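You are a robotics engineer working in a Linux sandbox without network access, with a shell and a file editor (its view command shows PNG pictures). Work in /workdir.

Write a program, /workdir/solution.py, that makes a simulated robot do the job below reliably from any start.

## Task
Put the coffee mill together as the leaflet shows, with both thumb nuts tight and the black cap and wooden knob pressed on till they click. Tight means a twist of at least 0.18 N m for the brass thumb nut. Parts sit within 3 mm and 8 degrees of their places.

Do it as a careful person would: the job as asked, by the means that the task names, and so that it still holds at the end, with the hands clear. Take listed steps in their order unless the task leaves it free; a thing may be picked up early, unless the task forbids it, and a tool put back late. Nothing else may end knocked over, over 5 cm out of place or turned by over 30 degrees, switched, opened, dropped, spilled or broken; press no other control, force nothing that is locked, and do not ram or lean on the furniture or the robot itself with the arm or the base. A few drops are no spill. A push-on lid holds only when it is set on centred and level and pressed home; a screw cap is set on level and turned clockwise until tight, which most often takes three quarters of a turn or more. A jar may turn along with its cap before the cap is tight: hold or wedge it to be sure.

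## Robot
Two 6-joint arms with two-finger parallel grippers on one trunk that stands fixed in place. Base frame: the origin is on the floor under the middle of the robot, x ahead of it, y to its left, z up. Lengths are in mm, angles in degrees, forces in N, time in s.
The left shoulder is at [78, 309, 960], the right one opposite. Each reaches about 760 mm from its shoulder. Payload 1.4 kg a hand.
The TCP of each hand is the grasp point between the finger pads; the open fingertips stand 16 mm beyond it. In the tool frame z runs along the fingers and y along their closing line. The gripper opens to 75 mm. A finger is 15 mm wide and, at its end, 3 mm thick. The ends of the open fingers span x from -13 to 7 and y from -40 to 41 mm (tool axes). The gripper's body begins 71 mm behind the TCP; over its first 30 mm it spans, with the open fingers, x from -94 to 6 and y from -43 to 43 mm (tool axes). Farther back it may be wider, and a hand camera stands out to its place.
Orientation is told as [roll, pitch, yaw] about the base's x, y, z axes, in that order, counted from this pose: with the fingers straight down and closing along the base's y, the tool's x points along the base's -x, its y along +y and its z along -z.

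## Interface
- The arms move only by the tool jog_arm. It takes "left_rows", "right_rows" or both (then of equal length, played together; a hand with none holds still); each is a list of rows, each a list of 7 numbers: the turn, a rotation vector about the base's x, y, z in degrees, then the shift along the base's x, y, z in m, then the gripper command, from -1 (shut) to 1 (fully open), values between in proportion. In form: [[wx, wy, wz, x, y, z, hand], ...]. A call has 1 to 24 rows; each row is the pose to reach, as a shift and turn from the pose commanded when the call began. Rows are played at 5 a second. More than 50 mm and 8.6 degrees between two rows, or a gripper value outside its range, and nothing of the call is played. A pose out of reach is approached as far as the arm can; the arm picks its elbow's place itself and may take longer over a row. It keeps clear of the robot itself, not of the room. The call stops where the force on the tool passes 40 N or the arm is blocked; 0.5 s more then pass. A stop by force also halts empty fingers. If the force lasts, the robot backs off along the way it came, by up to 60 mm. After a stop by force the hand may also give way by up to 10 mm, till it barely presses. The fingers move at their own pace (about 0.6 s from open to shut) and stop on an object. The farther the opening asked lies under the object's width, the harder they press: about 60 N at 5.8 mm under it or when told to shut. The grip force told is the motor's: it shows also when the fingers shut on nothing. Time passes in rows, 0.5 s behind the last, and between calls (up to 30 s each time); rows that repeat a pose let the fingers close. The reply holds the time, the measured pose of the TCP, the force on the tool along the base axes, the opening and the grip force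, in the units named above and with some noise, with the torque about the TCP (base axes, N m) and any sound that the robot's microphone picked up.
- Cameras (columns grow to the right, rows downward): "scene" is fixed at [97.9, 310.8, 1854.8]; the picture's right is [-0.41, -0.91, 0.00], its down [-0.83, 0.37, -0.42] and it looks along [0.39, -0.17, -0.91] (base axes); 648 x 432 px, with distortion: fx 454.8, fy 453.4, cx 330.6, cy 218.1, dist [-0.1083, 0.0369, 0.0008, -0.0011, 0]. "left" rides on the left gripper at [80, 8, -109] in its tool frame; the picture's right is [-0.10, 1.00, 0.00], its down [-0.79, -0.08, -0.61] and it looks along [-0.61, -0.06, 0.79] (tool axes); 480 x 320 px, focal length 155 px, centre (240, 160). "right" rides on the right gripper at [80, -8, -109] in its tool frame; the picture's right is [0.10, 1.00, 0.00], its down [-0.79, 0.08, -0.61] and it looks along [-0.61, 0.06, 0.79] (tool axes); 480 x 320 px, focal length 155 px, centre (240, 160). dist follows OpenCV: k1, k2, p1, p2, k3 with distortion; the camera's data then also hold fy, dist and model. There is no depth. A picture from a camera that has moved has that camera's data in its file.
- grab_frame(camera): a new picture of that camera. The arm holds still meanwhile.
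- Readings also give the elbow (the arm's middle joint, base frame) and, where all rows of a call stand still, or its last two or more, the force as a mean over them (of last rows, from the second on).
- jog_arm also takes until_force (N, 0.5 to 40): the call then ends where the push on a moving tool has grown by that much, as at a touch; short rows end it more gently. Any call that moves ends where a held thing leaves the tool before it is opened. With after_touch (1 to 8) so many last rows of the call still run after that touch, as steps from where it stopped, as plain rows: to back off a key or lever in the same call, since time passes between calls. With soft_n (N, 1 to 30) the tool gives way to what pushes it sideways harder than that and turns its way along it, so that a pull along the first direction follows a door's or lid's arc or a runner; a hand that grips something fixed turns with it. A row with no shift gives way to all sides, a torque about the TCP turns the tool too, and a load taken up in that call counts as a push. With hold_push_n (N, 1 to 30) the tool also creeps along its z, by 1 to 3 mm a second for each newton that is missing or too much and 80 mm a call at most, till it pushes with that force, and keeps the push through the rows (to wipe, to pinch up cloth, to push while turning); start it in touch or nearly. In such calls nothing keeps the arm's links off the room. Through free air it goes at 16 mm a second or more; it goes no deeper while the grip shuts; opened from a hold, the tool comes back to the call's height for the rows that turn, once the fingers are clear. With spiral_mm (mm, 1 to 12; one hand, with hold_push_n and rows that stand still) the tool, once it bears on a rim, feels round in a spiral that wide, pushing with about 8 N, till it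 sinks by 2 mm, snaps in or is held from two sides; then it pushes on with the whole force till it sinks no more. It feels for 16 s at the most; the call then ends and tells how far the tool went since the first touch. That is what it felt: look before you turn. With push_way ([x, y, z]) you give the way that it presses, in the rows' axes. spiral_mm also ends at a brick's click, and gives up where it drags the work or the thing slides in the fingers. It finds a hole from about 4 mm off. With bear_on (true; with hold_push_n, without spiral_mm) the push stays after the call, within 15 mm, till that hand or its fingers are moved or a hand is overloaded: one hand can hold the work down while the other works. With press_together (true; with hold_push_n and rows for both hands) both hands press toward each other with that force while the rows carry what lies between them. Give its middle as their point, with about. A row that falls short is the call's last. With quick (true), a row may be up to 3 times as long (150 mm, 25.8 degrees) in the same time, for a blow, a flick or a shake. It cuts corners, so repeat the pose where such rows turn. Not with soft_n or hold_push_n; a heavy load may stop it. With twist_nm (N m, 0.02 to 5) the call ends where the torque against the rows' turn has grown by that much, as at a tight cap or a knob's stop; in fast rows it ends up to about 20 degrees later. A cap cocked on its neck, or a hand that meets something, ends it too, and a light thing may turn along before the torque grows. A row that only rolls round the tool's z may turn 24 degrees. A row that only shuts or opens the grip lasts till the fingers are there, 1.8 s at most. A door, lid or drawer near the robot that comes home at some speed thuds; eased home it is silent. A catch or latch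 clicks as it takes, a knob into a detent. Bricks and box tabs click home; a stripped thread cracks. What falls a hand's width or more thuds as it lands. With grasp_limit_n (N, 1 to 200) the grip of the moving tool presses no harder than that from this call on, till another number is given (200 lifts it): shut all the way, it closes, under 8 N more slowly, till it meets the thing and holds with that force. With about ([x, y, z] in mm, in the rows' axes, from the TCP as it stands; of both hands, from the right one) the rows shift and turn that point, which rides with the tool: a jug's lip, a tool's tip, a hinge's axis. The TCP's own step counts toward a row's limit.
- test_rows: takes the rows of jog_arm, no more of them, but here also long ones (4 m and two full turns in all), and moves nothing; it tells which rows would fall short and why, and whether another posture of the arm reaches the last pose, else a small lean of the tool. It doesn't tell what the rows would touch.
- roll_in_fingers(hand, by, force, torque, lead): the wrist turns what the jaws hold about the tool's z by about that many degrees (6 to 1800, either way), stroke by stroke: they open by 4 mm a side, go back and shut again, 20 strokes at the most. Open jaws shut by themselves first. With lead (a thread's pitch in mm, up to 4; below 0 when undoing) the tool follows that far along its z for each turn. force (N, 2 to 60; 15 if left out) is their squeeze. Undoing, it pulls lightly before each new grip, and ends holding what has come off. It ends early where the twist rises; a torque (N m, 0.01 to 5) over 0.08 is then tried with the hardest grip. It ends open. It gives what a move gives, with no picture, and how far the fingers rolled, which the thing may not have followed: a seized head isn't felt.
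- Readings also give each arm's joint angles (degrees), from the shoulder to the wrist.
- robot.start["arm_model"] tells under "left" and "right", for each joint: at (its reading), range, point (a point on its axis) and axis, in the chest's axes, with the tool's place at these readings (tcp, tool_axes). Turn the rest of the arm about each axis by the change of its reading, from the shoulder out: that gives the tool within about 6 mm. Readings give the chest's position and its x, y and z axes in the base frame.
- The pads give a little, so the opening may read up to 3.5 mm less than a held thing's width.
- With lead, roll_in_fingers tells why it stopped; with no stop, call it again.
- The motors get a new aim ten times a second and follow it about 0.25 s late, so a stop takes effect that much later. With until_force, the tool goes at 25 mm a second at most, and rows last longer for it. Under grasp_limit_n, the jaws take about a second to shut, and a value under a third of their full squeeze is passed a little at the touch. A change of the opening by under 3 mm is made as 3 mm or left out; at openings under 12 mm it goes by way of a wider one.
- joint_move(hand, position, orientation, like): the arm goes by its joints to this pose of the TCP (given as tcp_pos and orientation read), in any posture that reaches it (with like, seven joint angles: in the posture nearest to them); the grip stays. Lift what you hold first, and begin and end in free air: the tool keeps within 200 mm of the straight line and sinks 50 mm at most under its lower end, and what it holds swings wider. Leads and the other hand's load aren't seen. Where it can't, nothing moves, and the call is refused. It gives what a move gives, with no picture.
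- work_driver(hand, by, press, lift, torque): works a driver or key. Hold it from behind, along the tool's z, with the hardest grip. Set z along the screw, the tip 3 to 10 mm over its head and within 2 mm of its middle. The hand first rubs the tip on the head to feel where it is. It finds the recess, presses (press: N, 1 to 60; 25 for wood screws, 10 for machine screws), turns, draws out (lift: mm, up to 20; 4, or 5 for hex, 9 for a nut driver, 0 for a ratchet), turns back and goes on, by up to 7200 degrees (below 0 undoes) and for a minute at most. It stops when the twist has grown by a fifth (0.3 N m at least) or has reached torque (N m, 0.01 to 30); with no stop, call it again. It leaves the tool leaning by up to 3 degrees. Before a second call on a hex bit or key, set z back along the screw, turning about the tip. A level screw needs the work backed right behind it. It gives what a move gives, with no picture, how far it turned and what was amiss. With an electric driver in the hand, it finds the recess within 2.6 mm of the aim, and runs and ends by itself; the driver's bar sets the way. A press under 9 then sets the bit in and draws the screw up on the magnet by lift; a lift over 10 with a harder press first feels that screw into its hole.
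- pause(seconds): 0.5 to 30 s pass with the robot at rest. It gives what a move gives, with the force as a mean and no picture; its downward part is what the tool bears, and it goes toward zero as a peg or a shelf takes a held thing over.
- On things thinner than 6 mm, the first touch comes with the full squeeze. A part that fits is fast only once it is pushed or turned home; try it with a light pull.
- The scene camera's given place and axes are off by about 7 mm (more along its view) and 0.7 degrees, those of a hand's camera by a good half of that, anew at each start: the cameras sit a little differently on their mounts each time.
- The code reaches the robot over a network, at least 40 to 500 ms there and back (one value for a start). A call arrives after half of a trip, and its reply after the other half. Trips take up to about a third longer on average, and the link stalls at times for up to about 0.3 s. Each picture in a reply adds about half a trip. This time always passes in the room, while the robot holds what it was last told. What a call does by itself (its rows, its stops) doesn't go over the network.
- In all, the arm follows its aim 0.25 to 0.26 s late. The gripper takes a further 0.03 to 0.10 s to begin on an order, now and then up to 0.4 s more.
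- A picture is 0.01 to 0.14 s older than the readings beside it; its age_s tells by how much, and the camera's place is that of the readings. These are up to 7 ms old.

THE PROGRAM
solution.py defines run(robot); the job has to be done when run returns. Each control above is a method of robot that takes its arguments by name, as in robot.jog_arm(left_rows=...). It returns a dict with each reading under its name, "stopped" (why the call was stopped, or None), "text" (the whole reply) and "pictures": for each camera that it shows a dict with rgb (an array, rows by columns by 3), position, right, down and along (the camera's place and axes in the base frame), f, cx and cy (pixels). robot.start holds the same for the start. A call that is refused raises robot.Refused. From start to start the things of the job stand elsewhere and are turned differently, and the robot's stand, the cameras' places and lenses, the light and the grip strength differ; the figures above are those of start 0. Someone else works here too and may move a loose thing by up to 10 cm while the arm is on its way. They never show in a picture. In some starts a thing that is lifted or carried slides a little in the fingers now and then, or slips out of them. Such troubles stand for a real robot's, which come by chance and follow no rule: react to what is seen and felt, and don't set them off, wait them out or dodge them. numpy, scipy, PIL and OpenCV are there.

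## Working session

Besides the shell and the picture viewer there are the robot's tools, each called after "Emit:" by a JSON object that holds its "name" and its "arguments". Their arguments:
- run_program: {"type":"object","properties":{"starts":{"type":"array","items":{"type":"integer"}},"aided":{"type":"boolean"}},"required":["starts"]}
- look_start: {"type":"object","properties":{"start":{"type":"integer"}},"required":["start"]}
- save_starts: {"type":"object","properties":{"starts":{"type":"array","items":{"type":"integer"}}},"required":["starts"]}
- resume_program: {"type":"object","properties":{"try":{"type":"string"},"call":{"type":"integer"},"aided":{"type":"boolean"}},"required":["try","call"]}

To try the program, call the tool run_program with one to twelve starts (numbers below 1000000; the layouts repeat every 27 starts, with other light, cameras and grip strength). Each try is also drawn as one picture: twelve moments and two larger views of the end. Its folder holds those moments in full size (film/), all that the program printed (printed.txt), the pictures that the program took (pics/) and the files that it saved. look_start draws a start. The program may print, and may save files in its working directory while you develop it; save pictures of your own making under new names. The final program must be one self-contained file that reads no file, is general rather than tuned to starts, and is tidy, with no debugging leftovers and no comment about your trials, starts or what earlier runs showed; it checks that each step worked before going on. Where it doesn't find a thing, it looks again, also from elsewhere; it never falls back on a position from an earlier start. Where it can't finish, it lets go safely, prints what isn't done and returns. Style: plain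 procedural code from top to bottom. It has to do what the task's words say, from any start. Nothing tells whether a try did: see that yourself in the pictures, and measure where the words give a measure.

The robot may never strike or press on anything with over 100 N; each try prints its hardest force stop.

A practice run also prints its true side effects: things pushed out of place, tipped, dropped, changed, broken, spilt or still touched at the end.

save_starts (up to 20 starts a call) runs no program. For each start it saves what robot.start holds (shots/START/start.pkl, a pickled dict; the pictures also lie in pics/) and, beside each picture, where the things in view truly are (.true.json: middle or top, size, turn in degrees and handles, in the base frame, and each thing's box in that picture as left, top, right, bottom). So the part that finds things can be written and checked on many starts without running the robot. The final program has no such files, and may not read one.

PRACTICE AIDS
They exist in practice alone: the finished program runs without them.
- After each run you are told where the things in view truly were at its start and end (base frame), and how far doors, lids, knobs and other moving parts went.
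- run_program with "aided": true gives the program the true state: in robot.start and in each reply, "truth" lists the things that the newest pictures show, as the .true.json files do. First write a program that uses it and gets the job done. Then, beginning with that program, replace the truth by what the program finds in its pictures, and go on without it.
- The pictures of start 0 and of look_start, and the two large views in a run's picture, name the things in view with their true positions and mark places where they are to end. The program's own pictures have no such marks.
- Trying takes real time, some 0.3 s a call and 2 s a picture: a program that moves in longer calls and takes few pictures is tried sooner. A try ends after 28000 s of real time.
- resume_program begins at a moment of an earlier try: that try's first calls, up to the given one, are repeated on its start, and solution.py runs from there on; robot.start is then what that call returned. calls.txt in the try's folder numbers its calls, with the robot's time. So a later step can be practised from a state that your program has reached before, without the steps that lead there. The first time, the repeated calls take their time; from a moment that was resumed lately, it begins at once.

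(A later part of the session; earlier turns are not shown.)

```bash
cd /workdir; cat src/a_base.py src/b_shapes.py
```

```text
"""Put the coffee mill together in the order of its leaflet.

The arms first calibrate themselves on the mill's fixed body and survey the table. Each part is then
found by fitting its outline to the hand cameras' pictures, lined up over its place under the eyes
of both hands, lowered, and checked. Lengths are in mm, angles in degrees, poses are 4x4 matrices.
"""
from contextlib import suppress
from itertools import product
from types import SimpleNamespace as Record

import cv2
import numpy as np
from scipy.optimize import least_squares
from scipy.spatial.transform import Rotation

HANDS = ("left", "right")
OTHER = {"left": "right", "right": "left"}
TABLE = 740.0
UP = np.array([0.0, 0.0, 1.0])
FINGERS_DOWN = np.diag([-1.0, 1.0, -1.0])

world = Record()
chance = np.random.default_rng(0)


class Trouble(Exception):
    """A step did not work out."""


# ---------------------------------------------------------------- geometry

def unit(v):
    return v / (np.linalg.norm(v, axis=-1, keepdims=True) + 1e-12)


def wrap(angle, period=360.0):
    return (angle + period / 2) % period - period / 2


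def heading(v):
    return np.degrees(np.arctan2(v[..., 1], v[..., 0]))


def turn(vector):
    return Rotation.from_rotvec(vector, degrees=True).as_matrix()


def turn_vector(R):
    return Rotation.from_matrix(R).as_rotvec(degrees=True)


def about(axis, angle):
    """Rotation matrices about the x (0), y (1) or z (2) axis."""
    a = np.radians(angle)
    i, j = (axis + 1) % 3, (axis + 2) % 3
    R = np.zeros(np.shape(a) + (3, 3))
    R[..., axis, axis] = 1
    R[..., i, i] = R[..., j, j] = np.cos(a)
    R[..., j, i], R[..., i, j] = np.sin(a), -np.sin(a)
    return R


def pose(R, p=(0, 0, 0)):
    T = np.zeros(np.broadcast_shapes(np.shape(R)[:-2], np.shape(p)[:-1]) + (4, 4))
    T[..., :3, :3], T[..., :3, 3], T[..., 3, 3] = R, p, 1
    return T


def shift(p):
    return pose(np.eye(3), p)


def raised(T, height):
    return shift(np.multiply.outer(height, UP)) @ T


def inverse(T):
    return np.linalg.inv(T)


def apply(T, points):
    """Points (n, 3) under poses (..., 4, 4) give (..., n, 3); one point gives (..., 3)."""
    points = np.asarray(points, float)
    if points.ndim == 1:
        return T[..., :3, :3] @ points + T[..., :3, 3]
    return points @ np.swapaxes(T[..., :3, :3], -1, -2) + T[..., None, :3, 3]


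def nudged(T, step):
    """T turned about its own origin by step[:3] and shifted by step[3:], in base axes."""
    return pose(turn(step[..., :3]) @ T[:3, :3], T[:3, 3] + step[..., 3:])


def difference(T, origin):
    turned = turn_vector(T[..., :3, :3] @ np.swapaxes(origin[..., :3, :3], -1, -2))
    return np.concatenate([turned, T[..., :3, 3] - origin[..., :3, 3]], -1)


def lean(T):
    return np.degrees(np.arccos(np.clip(T[..., 2, 2], -1, 1)))


def pointing(azimuth, tilt):
    """Tool axes with a level closing line, the fingers tilted from straight down toward azimuth."""
    return about(2, azimuth) @ about(1, -np.asarray(tilt)) @ FINGERS_DOWN


def grid(*axes):
    return np.array(list(product(*axes)), float)


# ---------------------------------------------------------------- arm model

SHOULDER = {"left": np.array([60.0, 300.0, 960.0]), "right": np.array([60.0, -300.0, 960.0])}
LINKS = np.array([264.0, 252.24, 74.0])
SHOULDER_OUT, FOREARM_BEND = 20.0, 13.76
WRIST = np.array([-44.0, 0.0, -166.3])
JOINT_LOW = np.array([-100, -60, 18, -86, -80, -114])
JOINT_HIGH = np.array([100, 110, 168, 86, 80, 114])
JOINT_SIGNS = {"left": [-1, 1, 1, 1, 1, 1], "right": [1, 1, 1, 1, -1, -1]}
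SAG = np.array([0, 0.042, 0.07, 0.3, 0.6, 0])
BACKLASH = np.array([0.14, 0.06, 0.02, 0.03, 0.1, 0.045])

# What calibration finds: joint zeros, turn and shift of the shoulder, shift of the tool, turn of the camera.
CAL_MEAN = np.array([-0.15, 0.37, -0.41, 0, 0, 0, 0, -0.5, 0, 0, 0, 0, -1.7, 0, -0.7, 0, 0.1, 0])
CAL_SPREAD = np.array([0.45, 0.35, 0.4, 2.5, 2.5, 2.8, 0.25, 0.3, 0.1, 2, 2, 1, 0.4, 0.4, 0.7, 0.3, 0.3, 0.3])


def link_angles(q):
    return np.radians(np.cumsum(q[..., 1:4], -1) - [0, FOREARM_BEND, 0])


def link_ends(hand, q):
    """Elbow, wrist pitch joint and wrist centre."""
    a, swing = link_angles(q), np.radians(q[..., :1])
    out, up = SHOULDER_OUT + np.cumsum(LINKS * np.sin(a), -1), np.cumsum(LINKS * np.cos(a), -1)
    return SHOULDER[hand] + np.stack([out * np.cos(swing), out * np.sin(swing), up], -1)


def forward(hand, q):
    """Tool pose for the joints swing, shoulder, elbow, wrist pitch, wrist side and roll."""
    R = about(2, q[..., 0]) @ about(1, q[..., 1:4].sum(-1) - 180) @ about(0, q[..., 4])
    R = R @ about(2, q[..., 5]) @ FINGERS_DOWN
    return pose(R, link_ends(hand, q)[..., 2, :] - R @ WRIST)


def jacobian(hand, q, point=(0, 0, 0)):
    """Turn and shift of a point of the tool per degree of each joint."""
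    return 100 * difference(forward(hand, q + 0.01 * np.eye(6)) @ shift(point), forward(hand, q) @ shift(point)).T


def joints(hand, T):
    """Joint angles for tool poses; out of reach the elbow comes out straight."""
    w = apply(T, WRIST) - SHOULDER[hand]
    swing = heading(w)
    R = about(2, -swing) @ T[..., :3, :3] @ FINGERS_DOWN
    pitch = np.arctan2(R[..., 0, 2], R[..., 2, 2])
    side, roll = -np.arcsin(np.clip(R[..., 1, 2], -1, 1)), np.arctan2(R[..., 1, 0], R[..., 1, 1])
    upper, fore, wrist = LINKS
    out = np.hypot(w[..., 0], w[..., 1]) - SHOULDER_OUT + wrist * np.sin(pitch)
    up = w[..., 2] + wrist * np.cos(pitch)
    bend = np.arccos(np.clip((out ** 2 + up ** 2 - upper ** 2 - fore ** 2) / (2 * upper * fore), -1, 1))
    shoulder = np.arctan2(out, up) - np.arctan2(fore * np.sin(bend), upper + fore * np.cos(bend))
    elbow = bend + np.radians(FOREARM_BEND)
    return np.stack([swing, *np.degrees([shoulder, elbow, pitch + np.pi - shoulder - elbow, side, roll])], -1)


def joint_loads(q):
    """The torques (N m) that the arm's own weight puts on its joints."""
    a, side = link_angles(q), np.radians(q[..., 4])
    wrist = 0.6 * np.sin(a[..., 2]) * (1 + np.cos(side))
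    elbow = wrist + 5.5 * np.sin(a[..., 1])
    shoulder = elbow + 9 * np.sin(a[..., 0])
    return np.stack([0 * side, shoulder, elbow, wrist, 0.6 * np.sin(side) * np.cos(a[..., 2]), 0 * side], -1)


def joint_error(cal, q, slack):
    """How far the links lie from the motors' readings."""
    return cal[:6] - BACKLASH * slack + SAG * joint_loads(q)


def shoulder_error(hand, cal):
    return pose(turn(cal[6:9]), cal[9:12] + SHOULDER[hand]) @ shift(-SHOULDER[hand])


def true_pose(hand, cal, q, slack):
    return shoulder_error(hand, cal) @ forward(hand, q + joint_error(cal, q, slack)) @ shift(cal[12:15])


def motor_angles(hand, T, slack=0.0):
    """The readings at which the tool truly stands at T."""
    cal = world.arm[hand].cal
    q = joints(hand, inverse(shoulder_error(hand, cal)) @ T @ shift(-cal[12:15]))
    return q - joint_error(cal, q - cal[:6], slack)


def joint_room(hand, T):
    """Degrees left to the nearest joint limit; negative where T is out of reach."""
    q = motor_angles(hand, T)
    return np.minimum(q - JOINT_LOW, JOINT_HIGH - q).min(-1)


def tool(hand):
    arm = world.arm[hand]
    return true_pose(hand, arm.cal, arm.q, arm.slack)


def read_pose(reply, hand):
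    R = Rotation.from_euler("xyz", reply[hand + "_orientation"], degrees=True).as_matrix()
    return pose(R @ FINGERS_DOWN, reply[hand + "_tcp_pos"])


def read_joints(reply, hand):
    """Joint angles from the pose and the angles read together, which evens out their rounding."""
    T = read_pose(reply, hand)
    q = joints(hand, T)
    told = (np.delete(reply[hand + "_joint angles"], 2) - [0, 0, 0, 0, 90, 0]) * JOINT_SIGNS[hand]
    J = jacobian(hand, q)
    return q + np.linalg.solve(J.T @ J + np.eye(6), told - q)


# ---------------------------------------------------------------- shapes of the things

def line(a, b, step=2.0):
    """Edge samples: rows of a point and the piece of edge that it stands for."""
    a, b = np.asarray(a, float), np.asarray(b, float)
    n = max(1, round(np.linalg.norm(b - a) / step))
    return np.c_[a + np.outer((np.arange(n) + 0.5) / n, b - a), np.tile((b - a) / n, (n, 1))]


def polygon(corners, step=2.0):
    return np.vstack([line(a, b, step) for a, b in zip(corners, [*corners[1:], corners[0]])])


def circle(radius, centre, R=np.eye(3), step=2.0):
    n = int(2 * np.pi * radius / step) + 6
    spokes = R @ about(2, np.arange(n) * 360 / n)
    return np.c_[centre + radius * spokes[:, :, 0], spokes[:, :, 1] * 2 * np.pi * radius / n]


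def shape(turned=(), boxes=(), marks=(), step=2.0):
    """A thing made of turned profiles (x, y, [(radius, z), ...]), boxes and lines on its faces."""
    edges, cones = list(marks), []
    for x, y, profile in turned:
        profile = np.array(profile, float)
        way = unit(np.diff(profile, axis=0))
        sharp = np.r_[True, (way[1:] * way[:-1]).sum(1) < 0.8, True]
        cones += [[x, y, *a, *b] for a, b in zip(profile, profile[1:])]
        edges += [circle(r, [x, y, z], step=step) for r, z in profile[sharp] if r > 0]
    for x0, x1, y0, y1, z0, z1 in boxes:
        corners = [(x0, y0), (x1, y0), (x1, y1), (x0, y1)]
        edges += [polygon([(*c, z) for c in corners], step) for z in (z0, z1)]
        edges += [line((*c, z0), (*c, z1), step) for c in corners]
    edges, cones = np.vstack(edges), np.reshape(cones, (-1, 6))
    middle = (edges[:, :3].min(0) + edges[:, :3].max(0)) / 2
    return Record(edges=edges, cones=cones, walls=cones[cones[:, 5] > cones[:, 3] + 1.5],
                  boxes=np.reshape(boxes, (-1, 3, 2)).astype(float), middle=middle,
                  radius=np.linalg.norm(edges[:, :3] - middle, axis=1).max())


BODY_TOP, STUD_Y, STUD_TOP, CRANK_ARM = 77.0, 74.0, 102.5, 95.0
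SHAPES = {
    "body": shape(
        [(0, y, [(3.2, BODY_TOP), (3.2, STUD_TOP), (0, STUD_TOP)]) for y in (STUD_Y, -STUD_Y)],
        [(-55.8, 55.8, -114.9, 114.9, 0, 8.2), (-48.8, 48.8, -93.8, 93.8, 53.5, BODY_TOP),
         (-44.6, 44.6, 29.3, 89.7, 8.2, 53.5), (-44.6, 44.6, -89.7, -29.3, 8.2, 53.5)],
        [circle(25.6, [0, 0, BODY_TOP]), polygon(grid((-48.8, 48.8), (-93.8, 93.8), [59])[[0, 1, 3, 2]], 3),
         polygon([(-45, -37, 21.6), (-45, -83.3, 21.6), (-45, -83.3, 42.1), (-45, -37, 42.1)], 3)]
        + [circle(5.2, [x, y, 9.7]) for x, y in product((-42.9, 42.9), (-103.8, 103.8))], step=3),
    "table": shape([], [(-250, 150, -600, 600, -0.5, 0)], step=12),
    "leaflet": shape([], [(0, 1, -210, 210, 0, 307)], step=6),
    "drawer": shape(
        [], [(-39.5, 39.5, -27.4, 27.4, 0, 39.7), (-46.6, -40, -27.7, 27.7, 0, 41.5)],
        [polygon([(x, y, 39.7) for x, y in ((-36.2, -24.2), (36.2, -24.2), (36.2, 24.2), (-36.2, 24.2))])]
        + [circle(8.5, [x, 0, 22], about(1, 90)) for x in (-57.7, -64.7)]),
    "pull": shape([(0, 0, [(3.2, 0), (3.2, 11.1), (8.5, 11.1), (8.5, 18.1), (0, 18.1)])]),
    "ring": shape([(0, 0, [(24.9, 0), (24.9, 17.3), (20.8, 17.3), (18.4, 9)])]),
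    "spindle": shape([(0, 0, [(0, 0), (16.5, 0), (8.4, 21), (5.7, 21), (5.7, 79.5), (4.2, 79.5),
                              (4.2, 118), (3.4, 118), (3.4, 130.7), (0, 130.7)])]),
    "hopper": shape(
        [(0, 0, [(22.4, 4), (39.9, 35.5), (39.9, 45.5), (36.7, 45.5), (36.7, 36), (19, 4)]),
         (0, 0, [(13.5, 26), (13.5, 36.7), (9.3, 36.7)])],
        [(-87.9, 87.9, -27.8, 27.8, 0, 4)],
        [circle(3.8, [x, 0, 4]) for x in (STUD_Y, -STUD_Y)]
        + [line([14 * s, y, 36.7], [34 * s, y, 36.7]) for s, y in product((1, -1), (3.9, -3.9))]),
    "nut": shape([(0, 0, [(0, 0), (8.8, 0), (8.8, 5.7), (14.7, 5.7), (14.7, 17.6), (0, 17.6)])],
                 marks=[circle(3, [0, 0, z]) for z in (0, 17.6)]),
    "bush": shape([(0, 0, [(0, 0), (8.9, 0), (8.9, 12), (13.2, 12), (13.2, 17.7), (0, 17.7)])],
                  marks=[circle(6.3, [0, 0, z]) for z in (0, 17.7)]),
    "lid": shape([(0, 0, [(0, 0), (35, 0), (35, 5), (39.8, 5), (39.8, 8), (14.8, 8.4), (14.8, 22.5), (0, 22.5)])],
                 marks=[circle(7.1, [0, 0, 22.5])]),
    "dial": shape([(0, 0, [(0, 0), (23.7, 0), (23.7, 8.1), (11.9, 8.1), (11.9, 17.5), (0, 17.5)])],
                  marks=[circle(4.5, [0, 0, 17.5])]),
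    "crank": shape([(0, 0, [(0, 0), (12.8, 0), (12.8, 16.7), (0, 16.7)]),
                    (CRANK_ARM, 0, [(3.9, 5), (3.9, 28.8), (0, 29.3)])],
                   [(10, 103.5, -7.8, 7.8, 0, 5)], [circle(4.6, [0, 0, 16.7])]),
    "cap": shape([(0, 0, [(0, 0), (12.8, 0), (12.8, 15), (10.8, 19), (0, 19)])]),
    "knob": shape([(0, 0, [(0, 0), (13.9, 0.4), (13.9, 35.4), (11.6, 39.1), (0, 39.1)])],
                  marks=[circle(4.2, [0, 0, 0])]),
}
PULL = pose(about(1, -90), [-46.6, 0, 22])  # The brass pull on the drawer's front.
SYMMETRY = {"drawer": 360, "crank": 360, "hopper": 180}  # The other parts are round.

# The angles about its x axis at which a part can rest on the table: first the usual one, then those after a fall.
LEANS = {"drawer": (0, 90, -90, 180), "ring": (0, 90, 180), "spindle": (0, 95.7), "hopper": (0, 71.2, 180),
         "nut": (0, 44, 90, 180), "bush": (0, 70.3, 180), "lid": (0, 180), "dial": (0, 90, 180),
         "crank": (0, 90, -90), "cap": (0, 90, 180), "knob": (90, 0, 180)}


def thing(name, kind, T, state="loose"):
    """state is one of fixed, loose, lost, held, placed and fitted."""
    return Record(name=name, kind=kind, shape=SHAPES[kind], T=T, state=state, score=0.0, entered=False)


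def middle_of(item):
    return apply(item.T, item.shape.middle)


def points_of(item):
    return apply(item.T, item.shape.edges[:, :3])


def loose_parts():
    return [item for item in world.things.values() if item.state == "loose"]


def grounded(kind, T, floor=TABLE):
    """Poses raised or lowered till the part just touches the floor."""
    return raised(T, floor - apply(T, SHAPES[kind].edges[:, :3])[..., 2].min(-1))


def resting_poses(kind, leans):
    """All the distinct poses about the origin in which a part rests at one of the leans."""
    poses = []
    for angle in leans:
        T = pose(about(0, angle))
        period = 360 if angle % 180 else SYMMETRY.get(kind, 1)
        poses += list(pose(about(2, np.arange(0, period, 7.5))) @ shift(apply(T, SHAPES[kind].middle) * [0, -1, 0]) @ T)
    return grounded(kind, np.array(poses), 0)


def upset(kind, T):
    return np.abs(lean(T) - LEANS[kind][0]) > 12


def outline(form, eye):
    """Edge samples of a shape together with its silhouette as seen from eye."""
    edges = [form.edges]
    for x, y, r0, z0, r1, z1 in form.walls:
        cosine = (r0 + (r1 - r0) * (eye[2] - z0) / (z1 - z0)) / (np.hypot(eye[0] - x, eye[1] - y) + 1e-9)
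        if abs(cosine) < 1:
            for a in np.arctan2(eye[1] - y, eye[0] - x) + np.array([1, -1]) * np.arccos(cosine):
                edges.append(line(*[[x + r * np.cos(a), y + r * np.sin(a), z] for r, z in ((r0, z0), (r1, z1))]))
    return np.vstack(edges)


def hidden_by(item, points, eye):
    """Which points have the item between themselves and the eye."""
    to_item, form = inverse(item.T), item.shape
    P = apply(to_item, points)
    D = apply(to_item, eye) - P
    far = np.linalg.norm(D, axis=1, keepdims=True)
    D = D / far + 1e-9
    near = np.linalg.norm(np.cross(form.middle - P, D), axis=1) < form.radius + 1
    if not near.any():
        return near
    P, D, far = P[near], D[near], far[near]
    hit = np.zeros(len(P), bool)
    for box in form.boxes:
        t = (box - P[:, :, None]) / D[:, :, None]
        enter, leave = t.min(2).max(1), t.max(2).min(1)
        hit |= (leave > enter + 0.2) & (leave > 1) & (enter < far[:, 0])
    x, y, r0, z0, r1, z1 = form.cones.T
    height = np.where(z1 == z0, 1e-3, z1 - z0)
    px, py, pz, slope = P[:, :1] - x, P[:, 1:2] - y, P[:, 2:] - z0, (r1 - r0) / height
    r, dr = r0 + slope * pz, slope * D[:, 2:]
    a, b = D[:, :1] ** 2 + D[:, 1:2] ** 2 - dr ** 2, px * D[:, :1] + py * D[:, 1:2] - r * dr
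    root = b * b - a * (px ** 2 + py ** 2 - r ** 2)
    for sign in (1, -1):
        t = (sign * np.sqrt(np.abs(root)) - b) / a
        along = (pz + t * D[:, 2:]) / height
        hit |= ((root > 0) & (t > 1) & (t < far) & (along >= 0) & (along <= 1)).any(1)
    near[near] = hit
    return near


def distance_to(item, points):
    """Distance of points (..., 3) from an item, whose hollows count as filled."""
    to_item, form = inverse(item.T), item.shape
    local = points @ to_item[:3, :3].T + to_item[:3, 3]
    distance = np.linalg.norm(local - form.middle, axis=-1) - form.radius
    near = distance < 70
    P = local[near]
    beyond = [np.maximum(box[:, 0] - P, P - box[:, 1]) for box in form.boxes]
    beyond += [np.c_[np.hypot(P[:, 0] - x, P[:, 1] - y) - np.interp(P[:, 2], (z0, z1), (r0, r1)),
                     np.maximum(z0 - P[:, 2], P[:, 2] - z1)] for x, y, r0, z0, r1, z1 in form.walls]
    distance[near] = np.min([np.linalg.norm(np.maximum(b, 0), axis=1) + np.minimum(b.max(1), 0) for b in beyond], 0)
    return distance


# ---------------------------------------------------------------- the leaflet

def step(seat, mouths=(), release=0, guide=None, guided=0):
    return Record(seat=seat, mouths=mouths, release=release, guide=guide, guided=guided)


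# In the leaflet's order: the seat (x, y, z, yaw) on the body; the heights above it at which the part meets a mouth
# or a shoulder, each with the play there; the height at which the fingers let go; the loose pin that it goes onto;
# and the height down to which it has to follow that pin.
STEPS = {
    "drawer": step((-4.5, 0, 10, 0)),
    "ring": step((0, 0, 60, 0), [(17.5, 0.35)], 11),
    "spindle": step((0, 0, 60, 0), [(14.5, 0.4)]),
    "hopper": step((0, 0, 78, 90), [(114, 3), (25.5, 0.4)]),
    "left nut": step((0, STUD_Y, 83, 0), [(20, 0.35)], 6),
    "right nut": step((0, -STUD_Y, 83, 0), [(20, 0.35)], 6),
    "bush": step((0, 0, 104.5, 0), [(87.5, 0.8), (73.5, 0.6), (35.5, 0.5), (11, 0.4)], 8.5, "spindle", 31.5),
    "lid": step((0, 0, 118.5, 0), [(73.5, 1), (21, 0.7)], 0, "spindle", 17),
    "dial": step((0, 0, 141.6, 0), [(50.5, 0.5), (37, 0.4)], 0, "spindle", 33),
    "crank": step((0, 0, 159.7, -90), [(32.5, 0.5), (19, 0.4)], 0, "spindle", 15),
    "cap": step((0, 0, 178.7, 0), [(13.5, 0.4)], 0, "spindle", 9),
    "knob": step((0, -CRANK_ARM, 164.7, 0), [(24.5, 0.4)], 4, "crank"),
}


def on_body(x, y, z, yaw=0):
    return world.things["body"].T @ pose(about(2, yaw), [x, y, z])


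def seat_of(name):
    return on_body(*STEPS[name].seat)


def stations(name):
    """The poses through which a held part is brought to its seat, the last first."""
    if name == "drawer":
        return np.array([on_body(x, 0, z) for x, z in ((-49, 11), (-75, 11), (-100, 11), (-100, 45))])
    return raised(seat_of(name), np.linspace(STEPS[name].release, STEPS[name].mouths[0][0] + 22, 4))
```

```bash
cd /workdir; cat src/h_handle.py
```

```text
# ---------------------------------------------------------------- taking and watching

def recheck(views, part, span):
    """Correct a part's place by pictures from close by, unless it is hidden in the last."""
    if visible_edges(views[-1], part).weights.sum() < 15:
        print("   recheck hidden")  #D
        return
    seen = Record(**vars(part))
    if part.state == "loose":
        seen.T = grounded(part.kind, part.T)
    views = views[:-1] + [Record(**{**vars(views[-1]), "doubt": 0.1})]
    search(views[-1:], seen, on_table(5, span), (span, span, 0), 1.5)
    fit(views, seen, firmness(np.array([0.1, 0.1, 5]), np.array([2, 2, 1])))
    T, score = seen.T, fit(views[-1:], seen, firmness(0.1, 0.3))
    print("   recheck %.2f %d" % (seen.score, seen.seen), difference(T, part.T)[2:])  #D
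    LOG[views[-1].i]["items"] = [copy.copy(seen)]  #D
    if score < 0.25:
        part.state = "lost"
        raise Trouble(f"the {part.name} is no longer where it was")
    part.T, part.score = T, score
    if part.state == "loose" and len(views) == 2 and choose_end(views, part, 0.12):
        raise Trouble(f"the {part.name} lies the other way round")


def find_in_hand(views, hand):
    """Fit the held part, which may have slipped, to the views; the holder's comes first."""
    arm = world.arm[hand]
    part, T = arm.load[0], views[0].T @ inverse(camera_mount(hand, arm.cal))
    if arm.width < 1:
        raise Trouble(f"the {part.name} slipped out of the fingers")
    views[0].doubt = 0.1
    axes = np.kron(np.eye(2), T[:3, :3])
    prior = axes @ firmness(np.array([1, 3, 1]), np.array([1.5, 0.5, 1.5])) @ axes.T
    best = thing(part.name, part.kind, T @ arm.load[1])
    first = fit(views, best, prior)
    if first < max(0.35, part.score - 0.07):
        pitch, spin = grid(range(-35, 36, 5), (-4, 0, 4) if part.kind in SYMMETRY else [0]).T
        poses = T @ pose(about(1, pitch), PAD) @ shift(-PAD) @ arm.load[1] @ pose(about(2, spin))
        shifts = grid(np.arange(-9, 10, 1.5), [0], np.arange(-9, 10, 1.5)) @ T[:3, :3].T
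        slid = best_fit(views, part, poses, shifts, prior)
        best = slid if slid.score > first + 0.02 else best
    print("   in hand %.2f %.2f %d" % (first, best.score, best.seen), difference(inverse(T) @ best.T, arm.load[1]), "arm", difference(T, tool(hand))[3:], np.array([getattr(v,"score",0) for v in views]))  #D
    for v in views: LOG[v.i]["items"], LOG[v.i]["T"] = [copy.copy(best)], v.T  #D
    if best.score < 0.22:
        raise Trouble(f"the {part.name} is not seen in the fingers")
    part.T, part.score, arm.load = best.T, best.score, (part, inverse(T) @ best.T)
    return part.T


def watch(hand, point, eye, move=np.zeros(3), steepest=45):
    """Bring a camera to see a point and the mill, across the sight from eye and clear of the other hand's move."""
    arm, n = world.arm[hand], 8000
    if not arm.load:
        set_fingers(hand, 75)
    view, mount = look(hand), camera_mount(hand, arm.cal)
    azimuth, elevation, distance, skew, tilt, roll = chance.uniform(
        (-180, 8, 120, -45, 45 - steepest, -40), (180, steepest, 360, 45, 75, 40), (n, 6)).T
    rays = (about(2, azimuth) @ about(1, elevation))[:, :, 0]
    T = pose(pointing(azimuth + skew, tilt) @ about(2, roll), point - distance[:, None] * rays) @ shift(-mount[:3, 3])
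    corners = apply(world.things["body"].T, grid((-49, 49), (-94, 94), (8, BODY_TOP)))
    local = apply(inverse(T @ mount), np.vstack([point + grid(*[(-22, 22)] * 3), corners]))
    free = sample(view.mask, project(Record(**{**vars(view), "T": np.eye(4)}), local)) == 0
    across = np.abs(np.sin(np.radians(azimuth - heading(point - eye))))
    merit = (0.2 + across) * (0.3 + free[:, 8:].mean(1)) / np.sqrt(distance * np.abs(local[:, :8, 2].mean(1)))
    merit *= np.minimum(joints(hand, T)[:, 2] / 55, 1)
    merit *= free[:, :8].all(1) & (joint_room(hand, T) > 5) & ~hidden_by(world.things["body"], point - 120 * rays, point)
    for k in np.argsort(-merit)[:np.count_nonzero(merit)]:
        if clearance(hand, shift(np.linspace(-30 * UP, -move, 5)) @ T[k], 75, arm.load).min() > 15:
            path = route(hand, T[k])
            if path is not None:
                print("   watch", np.r_[azimuth[k], heading(point - eye), elevation[k], distance[k], skew[k], tilt[k]])  #D
                go_along(hand, path)
                return True
    return False


def look_on(holder, point, move):
    """Bring the other hand's camera to watch the holder's move."""
    watch(OTHER[holder], point, apply(tool(holder), world.arm[holder].mount[:3, 3]), move)


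def examine(part, span):
    """Look at a part that fell or was pushed from close by and from several sides, and find how it lies now."""
    views, middle = [], middle_of(part)
    for hand in sorted(HANDS, key=lambda h: (bool(world.arm[h].load), np.linalg.norm(middle - SHOULDER[h]))):
        park(OTHER[hand])
        while len(views) < 4 and watch(hand, middle, (views[-1].T if views else tool(hand))[:3, 3], steepest=70):
            views.append(look(hand))
    if not views:
        raise Trouble(f"the {part.name} cannot be seen from close by")
    shifts, options = grid(*[np.arange(-span, span + 1, 2)] * 2, [0]), []
    for angle in LEANS[part.kind]:
        poses = resting_poses(part.kind, [angle])
        poses = grounded(part.kind, shift(middle - apply(poses, part.shape.middle)) @ poses)
        options.append(best_fit(views, part, poses, shifts, on_table(8, 8)))
    best = max(options, key=lambda option: option.score - 0.06 * upset(part.kind, option.T))
    poses = grounded(part.kind, nudged(best.T, grid(*[range(-18, 19, 6)] * 2, *[[0]] * 4)))
    propped = best_fit(views, part, poses, shifts, firmness(5, 5))
    print("  examine", part.name, len(views), np.array([o.score for o in options]), "propped %.2f %.0f" % (propped.score, lean(propped.T)), (middle_of(best) - middle)[:2], [v.i for v in views], true(part.name))  #D
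    best = propped if propped.score > best.score + 0.08 else best
    part.T, part.score, part.state = best.T, best.score, "loose" if best.score > 0.25 else "lost"
    for v in views: LOG[v.i]["items"] = [copy.copy(part)]  #D
    if part.state == "lost":
        raise Trouble(f"the {part.name} is not where it was expected")
    choose_end(views, part)


def pick(part, move):
    """Grip a part and, if it lies on the table, lift it."""
    hand, arm, views, loose = move.hand, world.arm[move.hand], [], part.state == "loose"
    park(OTHER[hand])
    arm.opening = opening_for(move.width)
    pace = 4 if clearance(hand, lifting(part.T) @ move.grasp, arm.opening, ignore=[part.name]).min() < 10 else 8
    above = raised(part.T @ move.grasp, np.array([90, 70, 55, 35]))
    travel(hand, *above[np.argsort(-np.minimum(clearance(hand, above, arm.opening), 12), kind="stable")])
    for span, height in ((12, 35), (9, 3), (5, 0)):
        views.append(look(hand))
        recheck(views, part, span)
        if height:
            glide(hand, raised(part.T @ move.grasp, height), pace)
    settle(hand, part.T @ move.grasp)
    print("   settled", difference(tool(hand), part.T @ move.grasp))  #D
    held = inverse(tool(hand)) @ part.T
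    if tool(hand)[2, 3] > (part.T @ move.grasp)[2, 3] + 8:
        part.state = "lost" if loose else part.state
        draw_back(hand)
        raise Trouble(f"the fingers do not get down to the {part.name}")
    set_fingers(hand, 0)
    print("   width", arm.width, world.reply[hand + "_gripper_force"])  #D
    if abs(arm.width - move.width) > 4.5 or arm.width < 1:
        part.state = "lost" if loose else part.state
        raise Trouble(f"the fingers missed the {part.name}")
    held[1, 3] = inverse(move.grasp)[1, 3]
    part.state, part.entered, arm.load = "held", not loose, (part, held)
    arm.drag, arm.drag_doubt[-1, -1] = np.r_[arm.drag[:-1], WEIGHTS[part.kind]], DRAG_SPREAD[-1] ** 2
    if loose:
        world.heard = ""
        glide(hand, raised(tool(hand), 40), pace + 2)
        find_in_hand([look(hand)], hand)


def let_go(hand):
    """Open the fingers and draw back the clearest way."""
    arm = world.arm[hand]
    if arm.load:
        arm.load[0].state, arm.load = "placed" if arm.load[0].entered else "loose", None
    set_fingers(hand, opening_for(arm.width))
    draw_back(hand)


def draw_back(hand):
    T, arm = tool(hand), world.arm[hand]
    ways = about(1, np.arange(90, 271, 15))[:, :, 2] @ T[:3, :3].T
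    paths = shift(ways[:, None] * np.array([12, 25, 40])[:, None]) @ T
    merit = np.minimum(clearance(hand, paths, arm.width), 25).sum(1) + 5 * np.minimum(joint_room(hand, paths).min(1), 0)
    glide(hand, paths[merit.argmax(), -1], 8)


def put_down(hand, spot=None):
    """Put the held part down at a spot or, failing that, at the free one that the arm reaches best."""
    arm = world.arm[hand]
    part = arm.load[0]

    def ease_at(spots):
        return ease(hand, lifting(spots[:, None]) @ inverse(arm.load[1]), opening_for(arm.width))

    park(OTHER[hand])
    if spot is None or ease_at(spot[None]) < -0.2:
        spots = free_spots(part, 900, LEANS[part.kind] + TIPPING[:2])
        merit = ease_at(spots) * np.where(upset(part.kind, spots), 0.1, 1)
        merit /= 1 + np.linalg.norm(spots - part.T, axis=(1, 2)) / 2000
        spot = spots[max(np.argsort(-merit)[:25], key=lambda k: min(
            merit[k], easiest_pick(thing(part.name, part.kind, spots[k])).ease + 0.2))]
    travel(hand, *raised(spot, np.array([25, 50])) @ inverse(arm.load[1]))
    find_in_hand([look(hand)], hand)
    if ease_at(spot[None]) < -0.2:
        spot = grounded(part.kind, part.T)
    glide(hand, raised(spot, 12) @ inverse(arm.load[1]))
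    glide(hand, raised(spot, -2) @ inverse(arm.load[1]), 3)
    sink(hand, raised(spot, 1) @ inverse(arm.load[1]), 2)
    print("   down", difference(part.T, spot))  #D
    if part.T[2, 3] > spot[2, 3] + 8:
        raise Trouble(f"the {part.name} does not get down to the table")
    part.T = pose(spot[:3, :3], [*part.T[:2, 3], spot[2, 3]])
    let_go(hand)
    if upset(part.kind, spot):
        examine(part, 30)


def move_away(part, waiting=()):
    """Put a part on a free spot of the table."""
    make_room(part, waiting)
    move = plan(part, stations(part.name), aside=True)
    print(" away", part.name, move.hand, move.info)  #D
    pick(part, move)
    put_down(move.hand, move.goal)


def make_room(part, waiting=()):
    """Get a part out from behind the mill if it is out of reach there, and move its neighbours if need be."""
    waiting, spindle, body = (*waiting, part.name), world.things["spindle"], world.things["body"]
    x, y, _ = apply(inverse(body.T), middle_of(part))
    if x > 55 and spindle.state == "loose" and part is not spindle and easiest_pick(part, loose_parts()).ease < 0.1:
        lane = block(body.T, 55, 150, min(y - 80, -220), y, 0, 50)
        for other in sorted(loose_parts(), key=lambda item: item.T[1, 3]):
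            if other.name not in waiting and distance_to(lane, points_of(other)).min() < 0:
                move_away(other, waiting)
        push_out(part, spindle)
    for other in in_the_way(part):
        if other.name not in waiting:
            move_away(other, waiting)


def push_out(part, spindle):
    """Slide a part along the wall with the spindle's foot, a little at a time, till a hand can get at it.

    The foot draws the ring by its hole and pushes the other parts from behind.
    """
    hand = None
    for _ in range(12):
        middle = np.r_[middle_of(part)[:2], TABLE + 8]
        ahead = apply(inverse(on_body(0, 0, 0)), middle)[1] - 150
        way = unit(on_body(min(95, 345 + ahead * 0.9), ahead, 8)[:3, 3] - middle)
        behind = 0 if part.kind == "ring" else ((points_of(part) - middle) @ way).min() - 24
        stroke = raised(shift(middle + np.outer(behind + np.array([0, 45, 34, 34, 0]), way)), np.array([0, 0, 0, 35, 35]))
        turned = stroke @ pose(about(2, AZIMUTHS))[:, None]
        if hand and ease(hand, turned @ inverse(world.arm[hand].load[1]), 20).max() < 0.1:
            hand = put_down(hand)
        hand = hand or fetch(spindle, stroke)[0]
        paths = turned @ inverse(world.arm[hand].load[1])
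        path = paths[ease(hand, paths, 20).argmax()]
        print(" away push", part.name, hand, apply(inverse(world.things["body"].T), middle)[:2], "%.2f" % ease(hand, paths, 20).max(), joints(hand, path[0]).round())  #D
        park(OTHER[hand])
        travel(hand, path[-1])
        settle(hand, raised(path[-1], -10), world.arm[hand].load[1][:3, 3], np.diag([0.3, 0.3, 0.1, 0.7, 0.7, 0.1]))
        for goal in [*shift(np.outer([0] if behind else [0, 8, -8], np.cross(UP, way))) @ path[0], *path[1:-1]]:
            glide(hand, goal, 3)
        part.T = shift(20 * way) @ part.T
        examine(part, 28)
        if easiest_pick(part, loose_parts()).ease > 0.5:
            break
    put_down(hand)


def fetch(part, poses):
    """Get a part into a hand that can bring it to the poses."""
    for _ in range(7):
        if part.state == "loose":
            make_room(part)
        move = plan(part, poses)
        print(" plan", part.name, move.hand, move.direct, move.info, joints(move.hand, part.T @ move.grasp).round())  #D
        pick(part, move)
        if move.direct:
            return move.hand, move.goal
        put_down(move.hand, move.goal)
    raise Trouble(f"the {part.name} cannot be gripped the right way round")


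# ---------------------------------------------------------------- lining up and lowering

def follow_stack(views):
    """Refit the spindle and what rides on it, which lean and swing in their seats."""
    stack = [item for item in map(world.things.get, ("spindle", "dial", "cap", "crank")) if item.state == "fitted"]
    spindle, leader, pivot = stack[0], stack[-1], apply(seat_of("spindle"), [0, 0, 35])

    def leaning(vector):
        return pose(turn(vector), pivot) @ shift(-pivot)

    is_crank = leader.kind == "crank"
    leans, yaws, sags = (range(-3, 4), range(-45, 46, 3), (0.5, 2.5, 4.5)) if is_crank else (range(-6, 7), [0], [0])
    options = grid(leans, leans, [0], yaws, sags)
    turned = about(2, heading(leader.T[:3, 0]) + options[:, 3]) @ about(1, options[:, 4])
    upright = pose(turned, seat_of(leader.name)[:3, 3])
    poses = leaning(options[:, :3]) @ upright
    scores = sweep(views, leader, poses @ inverse(leader.T), None) - 0.002 * (options[:, :2] ** 2).sum(1)
    guesses = {k: thing(leader.name, leader.kind, poses[k]) for k in np.argsort(-scores)[:5]}
    prior = firmness(np.array([0.9, 0.9, 3]), 0.6)
    best = guesses[max(guesses, key=lambda k: fit(views, guesses[k], prior, expected=upright[k]))]
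    print("   in hand guide %.2f %d" % (best.score, best.seen), difference(best.T, seat_of(leader.name)))  #D
    if best.score > 0.25:
        leader.T, leader.score = best.T, best.score
    if leader is not spindle:
        leant = leaning(np.degrees(np.cross(UP, unit(apply(leader.T, [0, 0, 9]) - pivot))))
        for item in stack[:-1]:
            item.T = leant @ seat_of(item.name)
        fit(views, spindle, firmness(0.2, 0.1))


def measure(hand):
    """Find where the held part is; while it follows a loose pin, as if that pin were at home."""
    views, (part, held) = [anchor(look(h)) for h in (hand, OTHER[hand])], world.arm[hand].load
    if views[1].sure and not views[0].sure:  # Where the part hides the mill from its holder, the other view counts.
        part.T = before = views[0].T @ inverse(camera_mount(hand, world.arm[hand].cal)) @ held
        if search(views[1:], seen := Record(**vars(part)), firmness(0.3, 3), (15, 15, 6), 3) > 0.3:
            views[0].T = shift(difference(seen.T, before)[3:]) @ views[0].T
        print("   blind %.2f" % seen.score, difference(seen.T, before))  #D
    T, step = find_in_hand(views, hand), STEPS[part.name]
    if part.kind == "knob" and not part.entered and choose_end(views, part, 0.2):
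        world.arm[hand].load = part, inverse(tool(hand)) @ part.T
        raise Trouble("the knob is upside down")
    if step.guide:
        follow_stack(views)
    if not step.guide or T[2, 3] < seat_of(part.name)[2, 3] + step.guided:
        return T
    offset = apply(seat_of(step.guide) @ inverse(world.things[step.guide].T), T[:3, 3]) - T[:3, 3]
    return shift(np.clip(offset, -4, 4) if part.entered and step.guide == "spindle" else offset) @ T


def carry_to(hand, T, goal, step=6.0):
    """Move the held part, which was just seen at T, to goal."""
    arm = world.arm[hand]
    if clearance(hand, goal @ inverse(arm.load[1]), arm.width, other_arm=False) < -3:
        raise Trouble(f"the {arm.load[0].name} has slid too far in the fingers")
    glide(hand, goal @ inverse(T) @ tool(hand), step)
    learn_drag(hand)


def nearest(hand, goal, T):
    """The goal; for a round part, turned about its upright axis to be nearest to T."""
    return nudged(goal, difference(T, goal) * [0, 0, world.arm[hand].load[0].kind not in SYMMETRY, 0, 0, 0])


def lower(hand, T, goal):
    """Bring the held part, which was just seen at T, over goal and then down to it, by stages and by sight."""
    part, heights = world.arm[hand].load[0], [T[2, 3]]
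    while len(heights) < 6 or heights[-1] < heights[-5] - 3:
        goal = nearest(hand, goal, T)
        miss = difference(T, goal)
        print("   lower", world.robot.n, miss, "%.2f" % world.arm[hand].drag[-1])  #D
        if miss[5] < 5:
            return T
        stage = raised(goal, max(miss[5] - (25 if np.abs(miss[:5]).max() < 2.5 else 5), 0))
        if part.entered and len(heights) > 1 and heights[-1] > heights[-2] - 2:
            sink(hand, raised(goal, miss[5] - 5) @ inverse(T) @ tool(hand), 3)
        else:
            carry_to(hand, T, stage, 3)
        T = measure(hand)
        heights.append(T[2, 3])
    depth = seat_of(part.name)[2, 3] + STEPS[part.name].mouths[0][0] - T[2, 3]
    part.entered &= depth > (92 if part.kind == "hopper" else 9)  # The spindle may have passed beside the hopper's hub.
    if not part.entered:
        glide(hand, raised(tool(hand), max(depth - 9, 0)), 4)
    raise Trouble(f"the {part.name} sticks")


def line_up(hand, T, goal, point, allowed):
    """Bring a point of the held part, just seen at T, to where it is at goal, to within what is allowed."""
    for _ in range(4):
        miss = difference(goal @ shift(point), T @ shift(point))
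        print("   line", world.robot.n, miss)  #D
        if np.all(np.abs(miss) < allowed):
            break
        wanted = goal @ inverse(T) @ tool(hand)
        if np.any(np.abs(miss) > [3.5, 3.5, 7, 9, 5, 6]):
            carry_to(hand, T, goal, 4)
        settle(hand, wanted, apply(world.arm[hand].load[1], point), np.diag(1.4 / allowed))
        T = measure(hand)
    return T


def aim(hand, T, mouth, tolerance):
    """Hover where a dip of the shoulder alone, which strays least, takes the held part to the mouth of its place."""
    arm = world.arm[hand]
    allowed = np.array([3, 3, 0.3 if arm.load[0].kind == "hopper" else 6, tolerance, tolerance, 4.5])
    for _ in range(7):
        point = arm.load[1][:3, 3]
        rise = jacobian(hand, arm.q, point)[:, 1]
        rise = rise / rise[5]
        gauge = np.eye(6)
        gauge[:5, 5] = -rise[:5]
        gauge /= allowed[:, None]
        goal = nudged(nearest(hand, mouth, T), 6.5 * rise)
        miss = difference(goal, T)
        print("   aim", world.robot.n, miss, "%.1f" % np.abs(gauge @ miss).max())  #D
        if np.abs(gauge @ miss).max() < 1:
            break
        if np.any(np.abs(miss) > [3.5, 3.5, 7, 4, 4, 6]) or miss[5] > 4.5:
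            carry_to(hand, T, raised(goal, 1.5), 4)
        else:
            settle(hand, goal @ inverse(T) @ tool(hand), point, 1.4 * gauge)
        T = measure(hand)
    return T


def dip(hand, depth):
    """Let the tool down, or up, by the shoulder alone."""
    q = world.arm[hand].q
    step = np.eye(6)[1] * -depth / jacobian(hand, q, PAD)[5, 1]
    play(hand, command_for(hand, q, np.sign(step)) + np.outer(np.minimum(np.arange(10) / 7, 1), step))


def sink(hand, goal, most=5.0, axes=FINGERS_DOWN, point=(0, 0, 0)):
    """Lead the tool to goal along the last of the axes.

    While the point of its load is held up, it presses harder and harder, up to most (N), and feels round.
    """
    arm, force = world.arm[hand], 0
    point = apply(arm.load[1], point)
    miss = (apply(goal, point) - apply(tool(hand), point)) @ axes
    while force <= most and miss[2] > 1:
        q = motor_angles(hand, shift(-max(miss[2] - 4, 0) * axes[:, 2]) @ goal)
        command = command_for(hand, q, np.clip((q - arm.q) / 0.25, -1, 1))
        pushes = np.vstack([about(2, np.arange(8) * 90.0) @ [0.7, 0, 1], UP]) + np.clip(miss / 5, -0.5, 0.5) * [1, 1, 0]
        play(hand, command + strain(hand, q, force * pushes @ axes.T, point))
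        before, miss = miss, (apply(goal, point) - apply(tool(hand), point)) @ axes
        print("   sink", world.robot.n, force, miss, difference(tool(hand), goal)[:3])  #D
        force = force + 1 if miss[2] > before[2] - 1.5 else 0
        if np.hypot(*miss[:2]) > 7:
            break


def clicked():
    """Whether a catch was heard since the last part left the table."""
    return "snap" in world.heard or "click" in world.heard


def bear_down(hand, point):
    """Press a point of the tool down harder and harder, partly going along as things give, till there is a sound."""
    arm, start, heard = world.arm[hand], tool(hand), world.heard
    for force in range(5, 33, 3):
        plumb = motor_angles(hand, raised(start, tool(hand)[2, 3] - start[2, 3]))
        try:
            play(hand, [command_for(hand, (arm.q + plumb) / 2) + strain(hand, arm.q, -force * UP, point)] * 5)
        except Trouble:
            break
        print("   bear", force, difference(tool(hand) @ shift(point), start @ shift(point)), world.reply[hand + "_wrist_force"])  #D
        if world.heard != heard or np.linalg.norm(difference(tool(hand), start)[3:]) > 45:
            break
    for share in (0.6, 0.4, 0):
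        play(hand, np.linspace(arm.command, share * arm.command + (1 - share) * at_rest(hand), 4))
    print("  borne", force, world.heard)  #D


def easiest_path(paths, opening, ignore=()):
    """The hand, and the one of the paths along which it passes most easily."""
    merit = np.array([ease(hand, paths, opening, ignore) for hand in HANDS])
    k, best = np.unravel_index(merit.argmax(), merit.shape)
    print("   path", HANDS[k], merit.max(), joints(HANDS[k], paths[best, 0]))  #D
    if merit.max() <= 0:
        raise Trouble("the fingers cannot get there")
    return HANDS[k], paths[best]


def directions(tilts, rolls):
    azimuth, tilt, roll = grid(range(-90, 91, 10), tilts, rolls).T
    return (pointing(azimuth, tilt) @ about(2, roll))[:, None]
```

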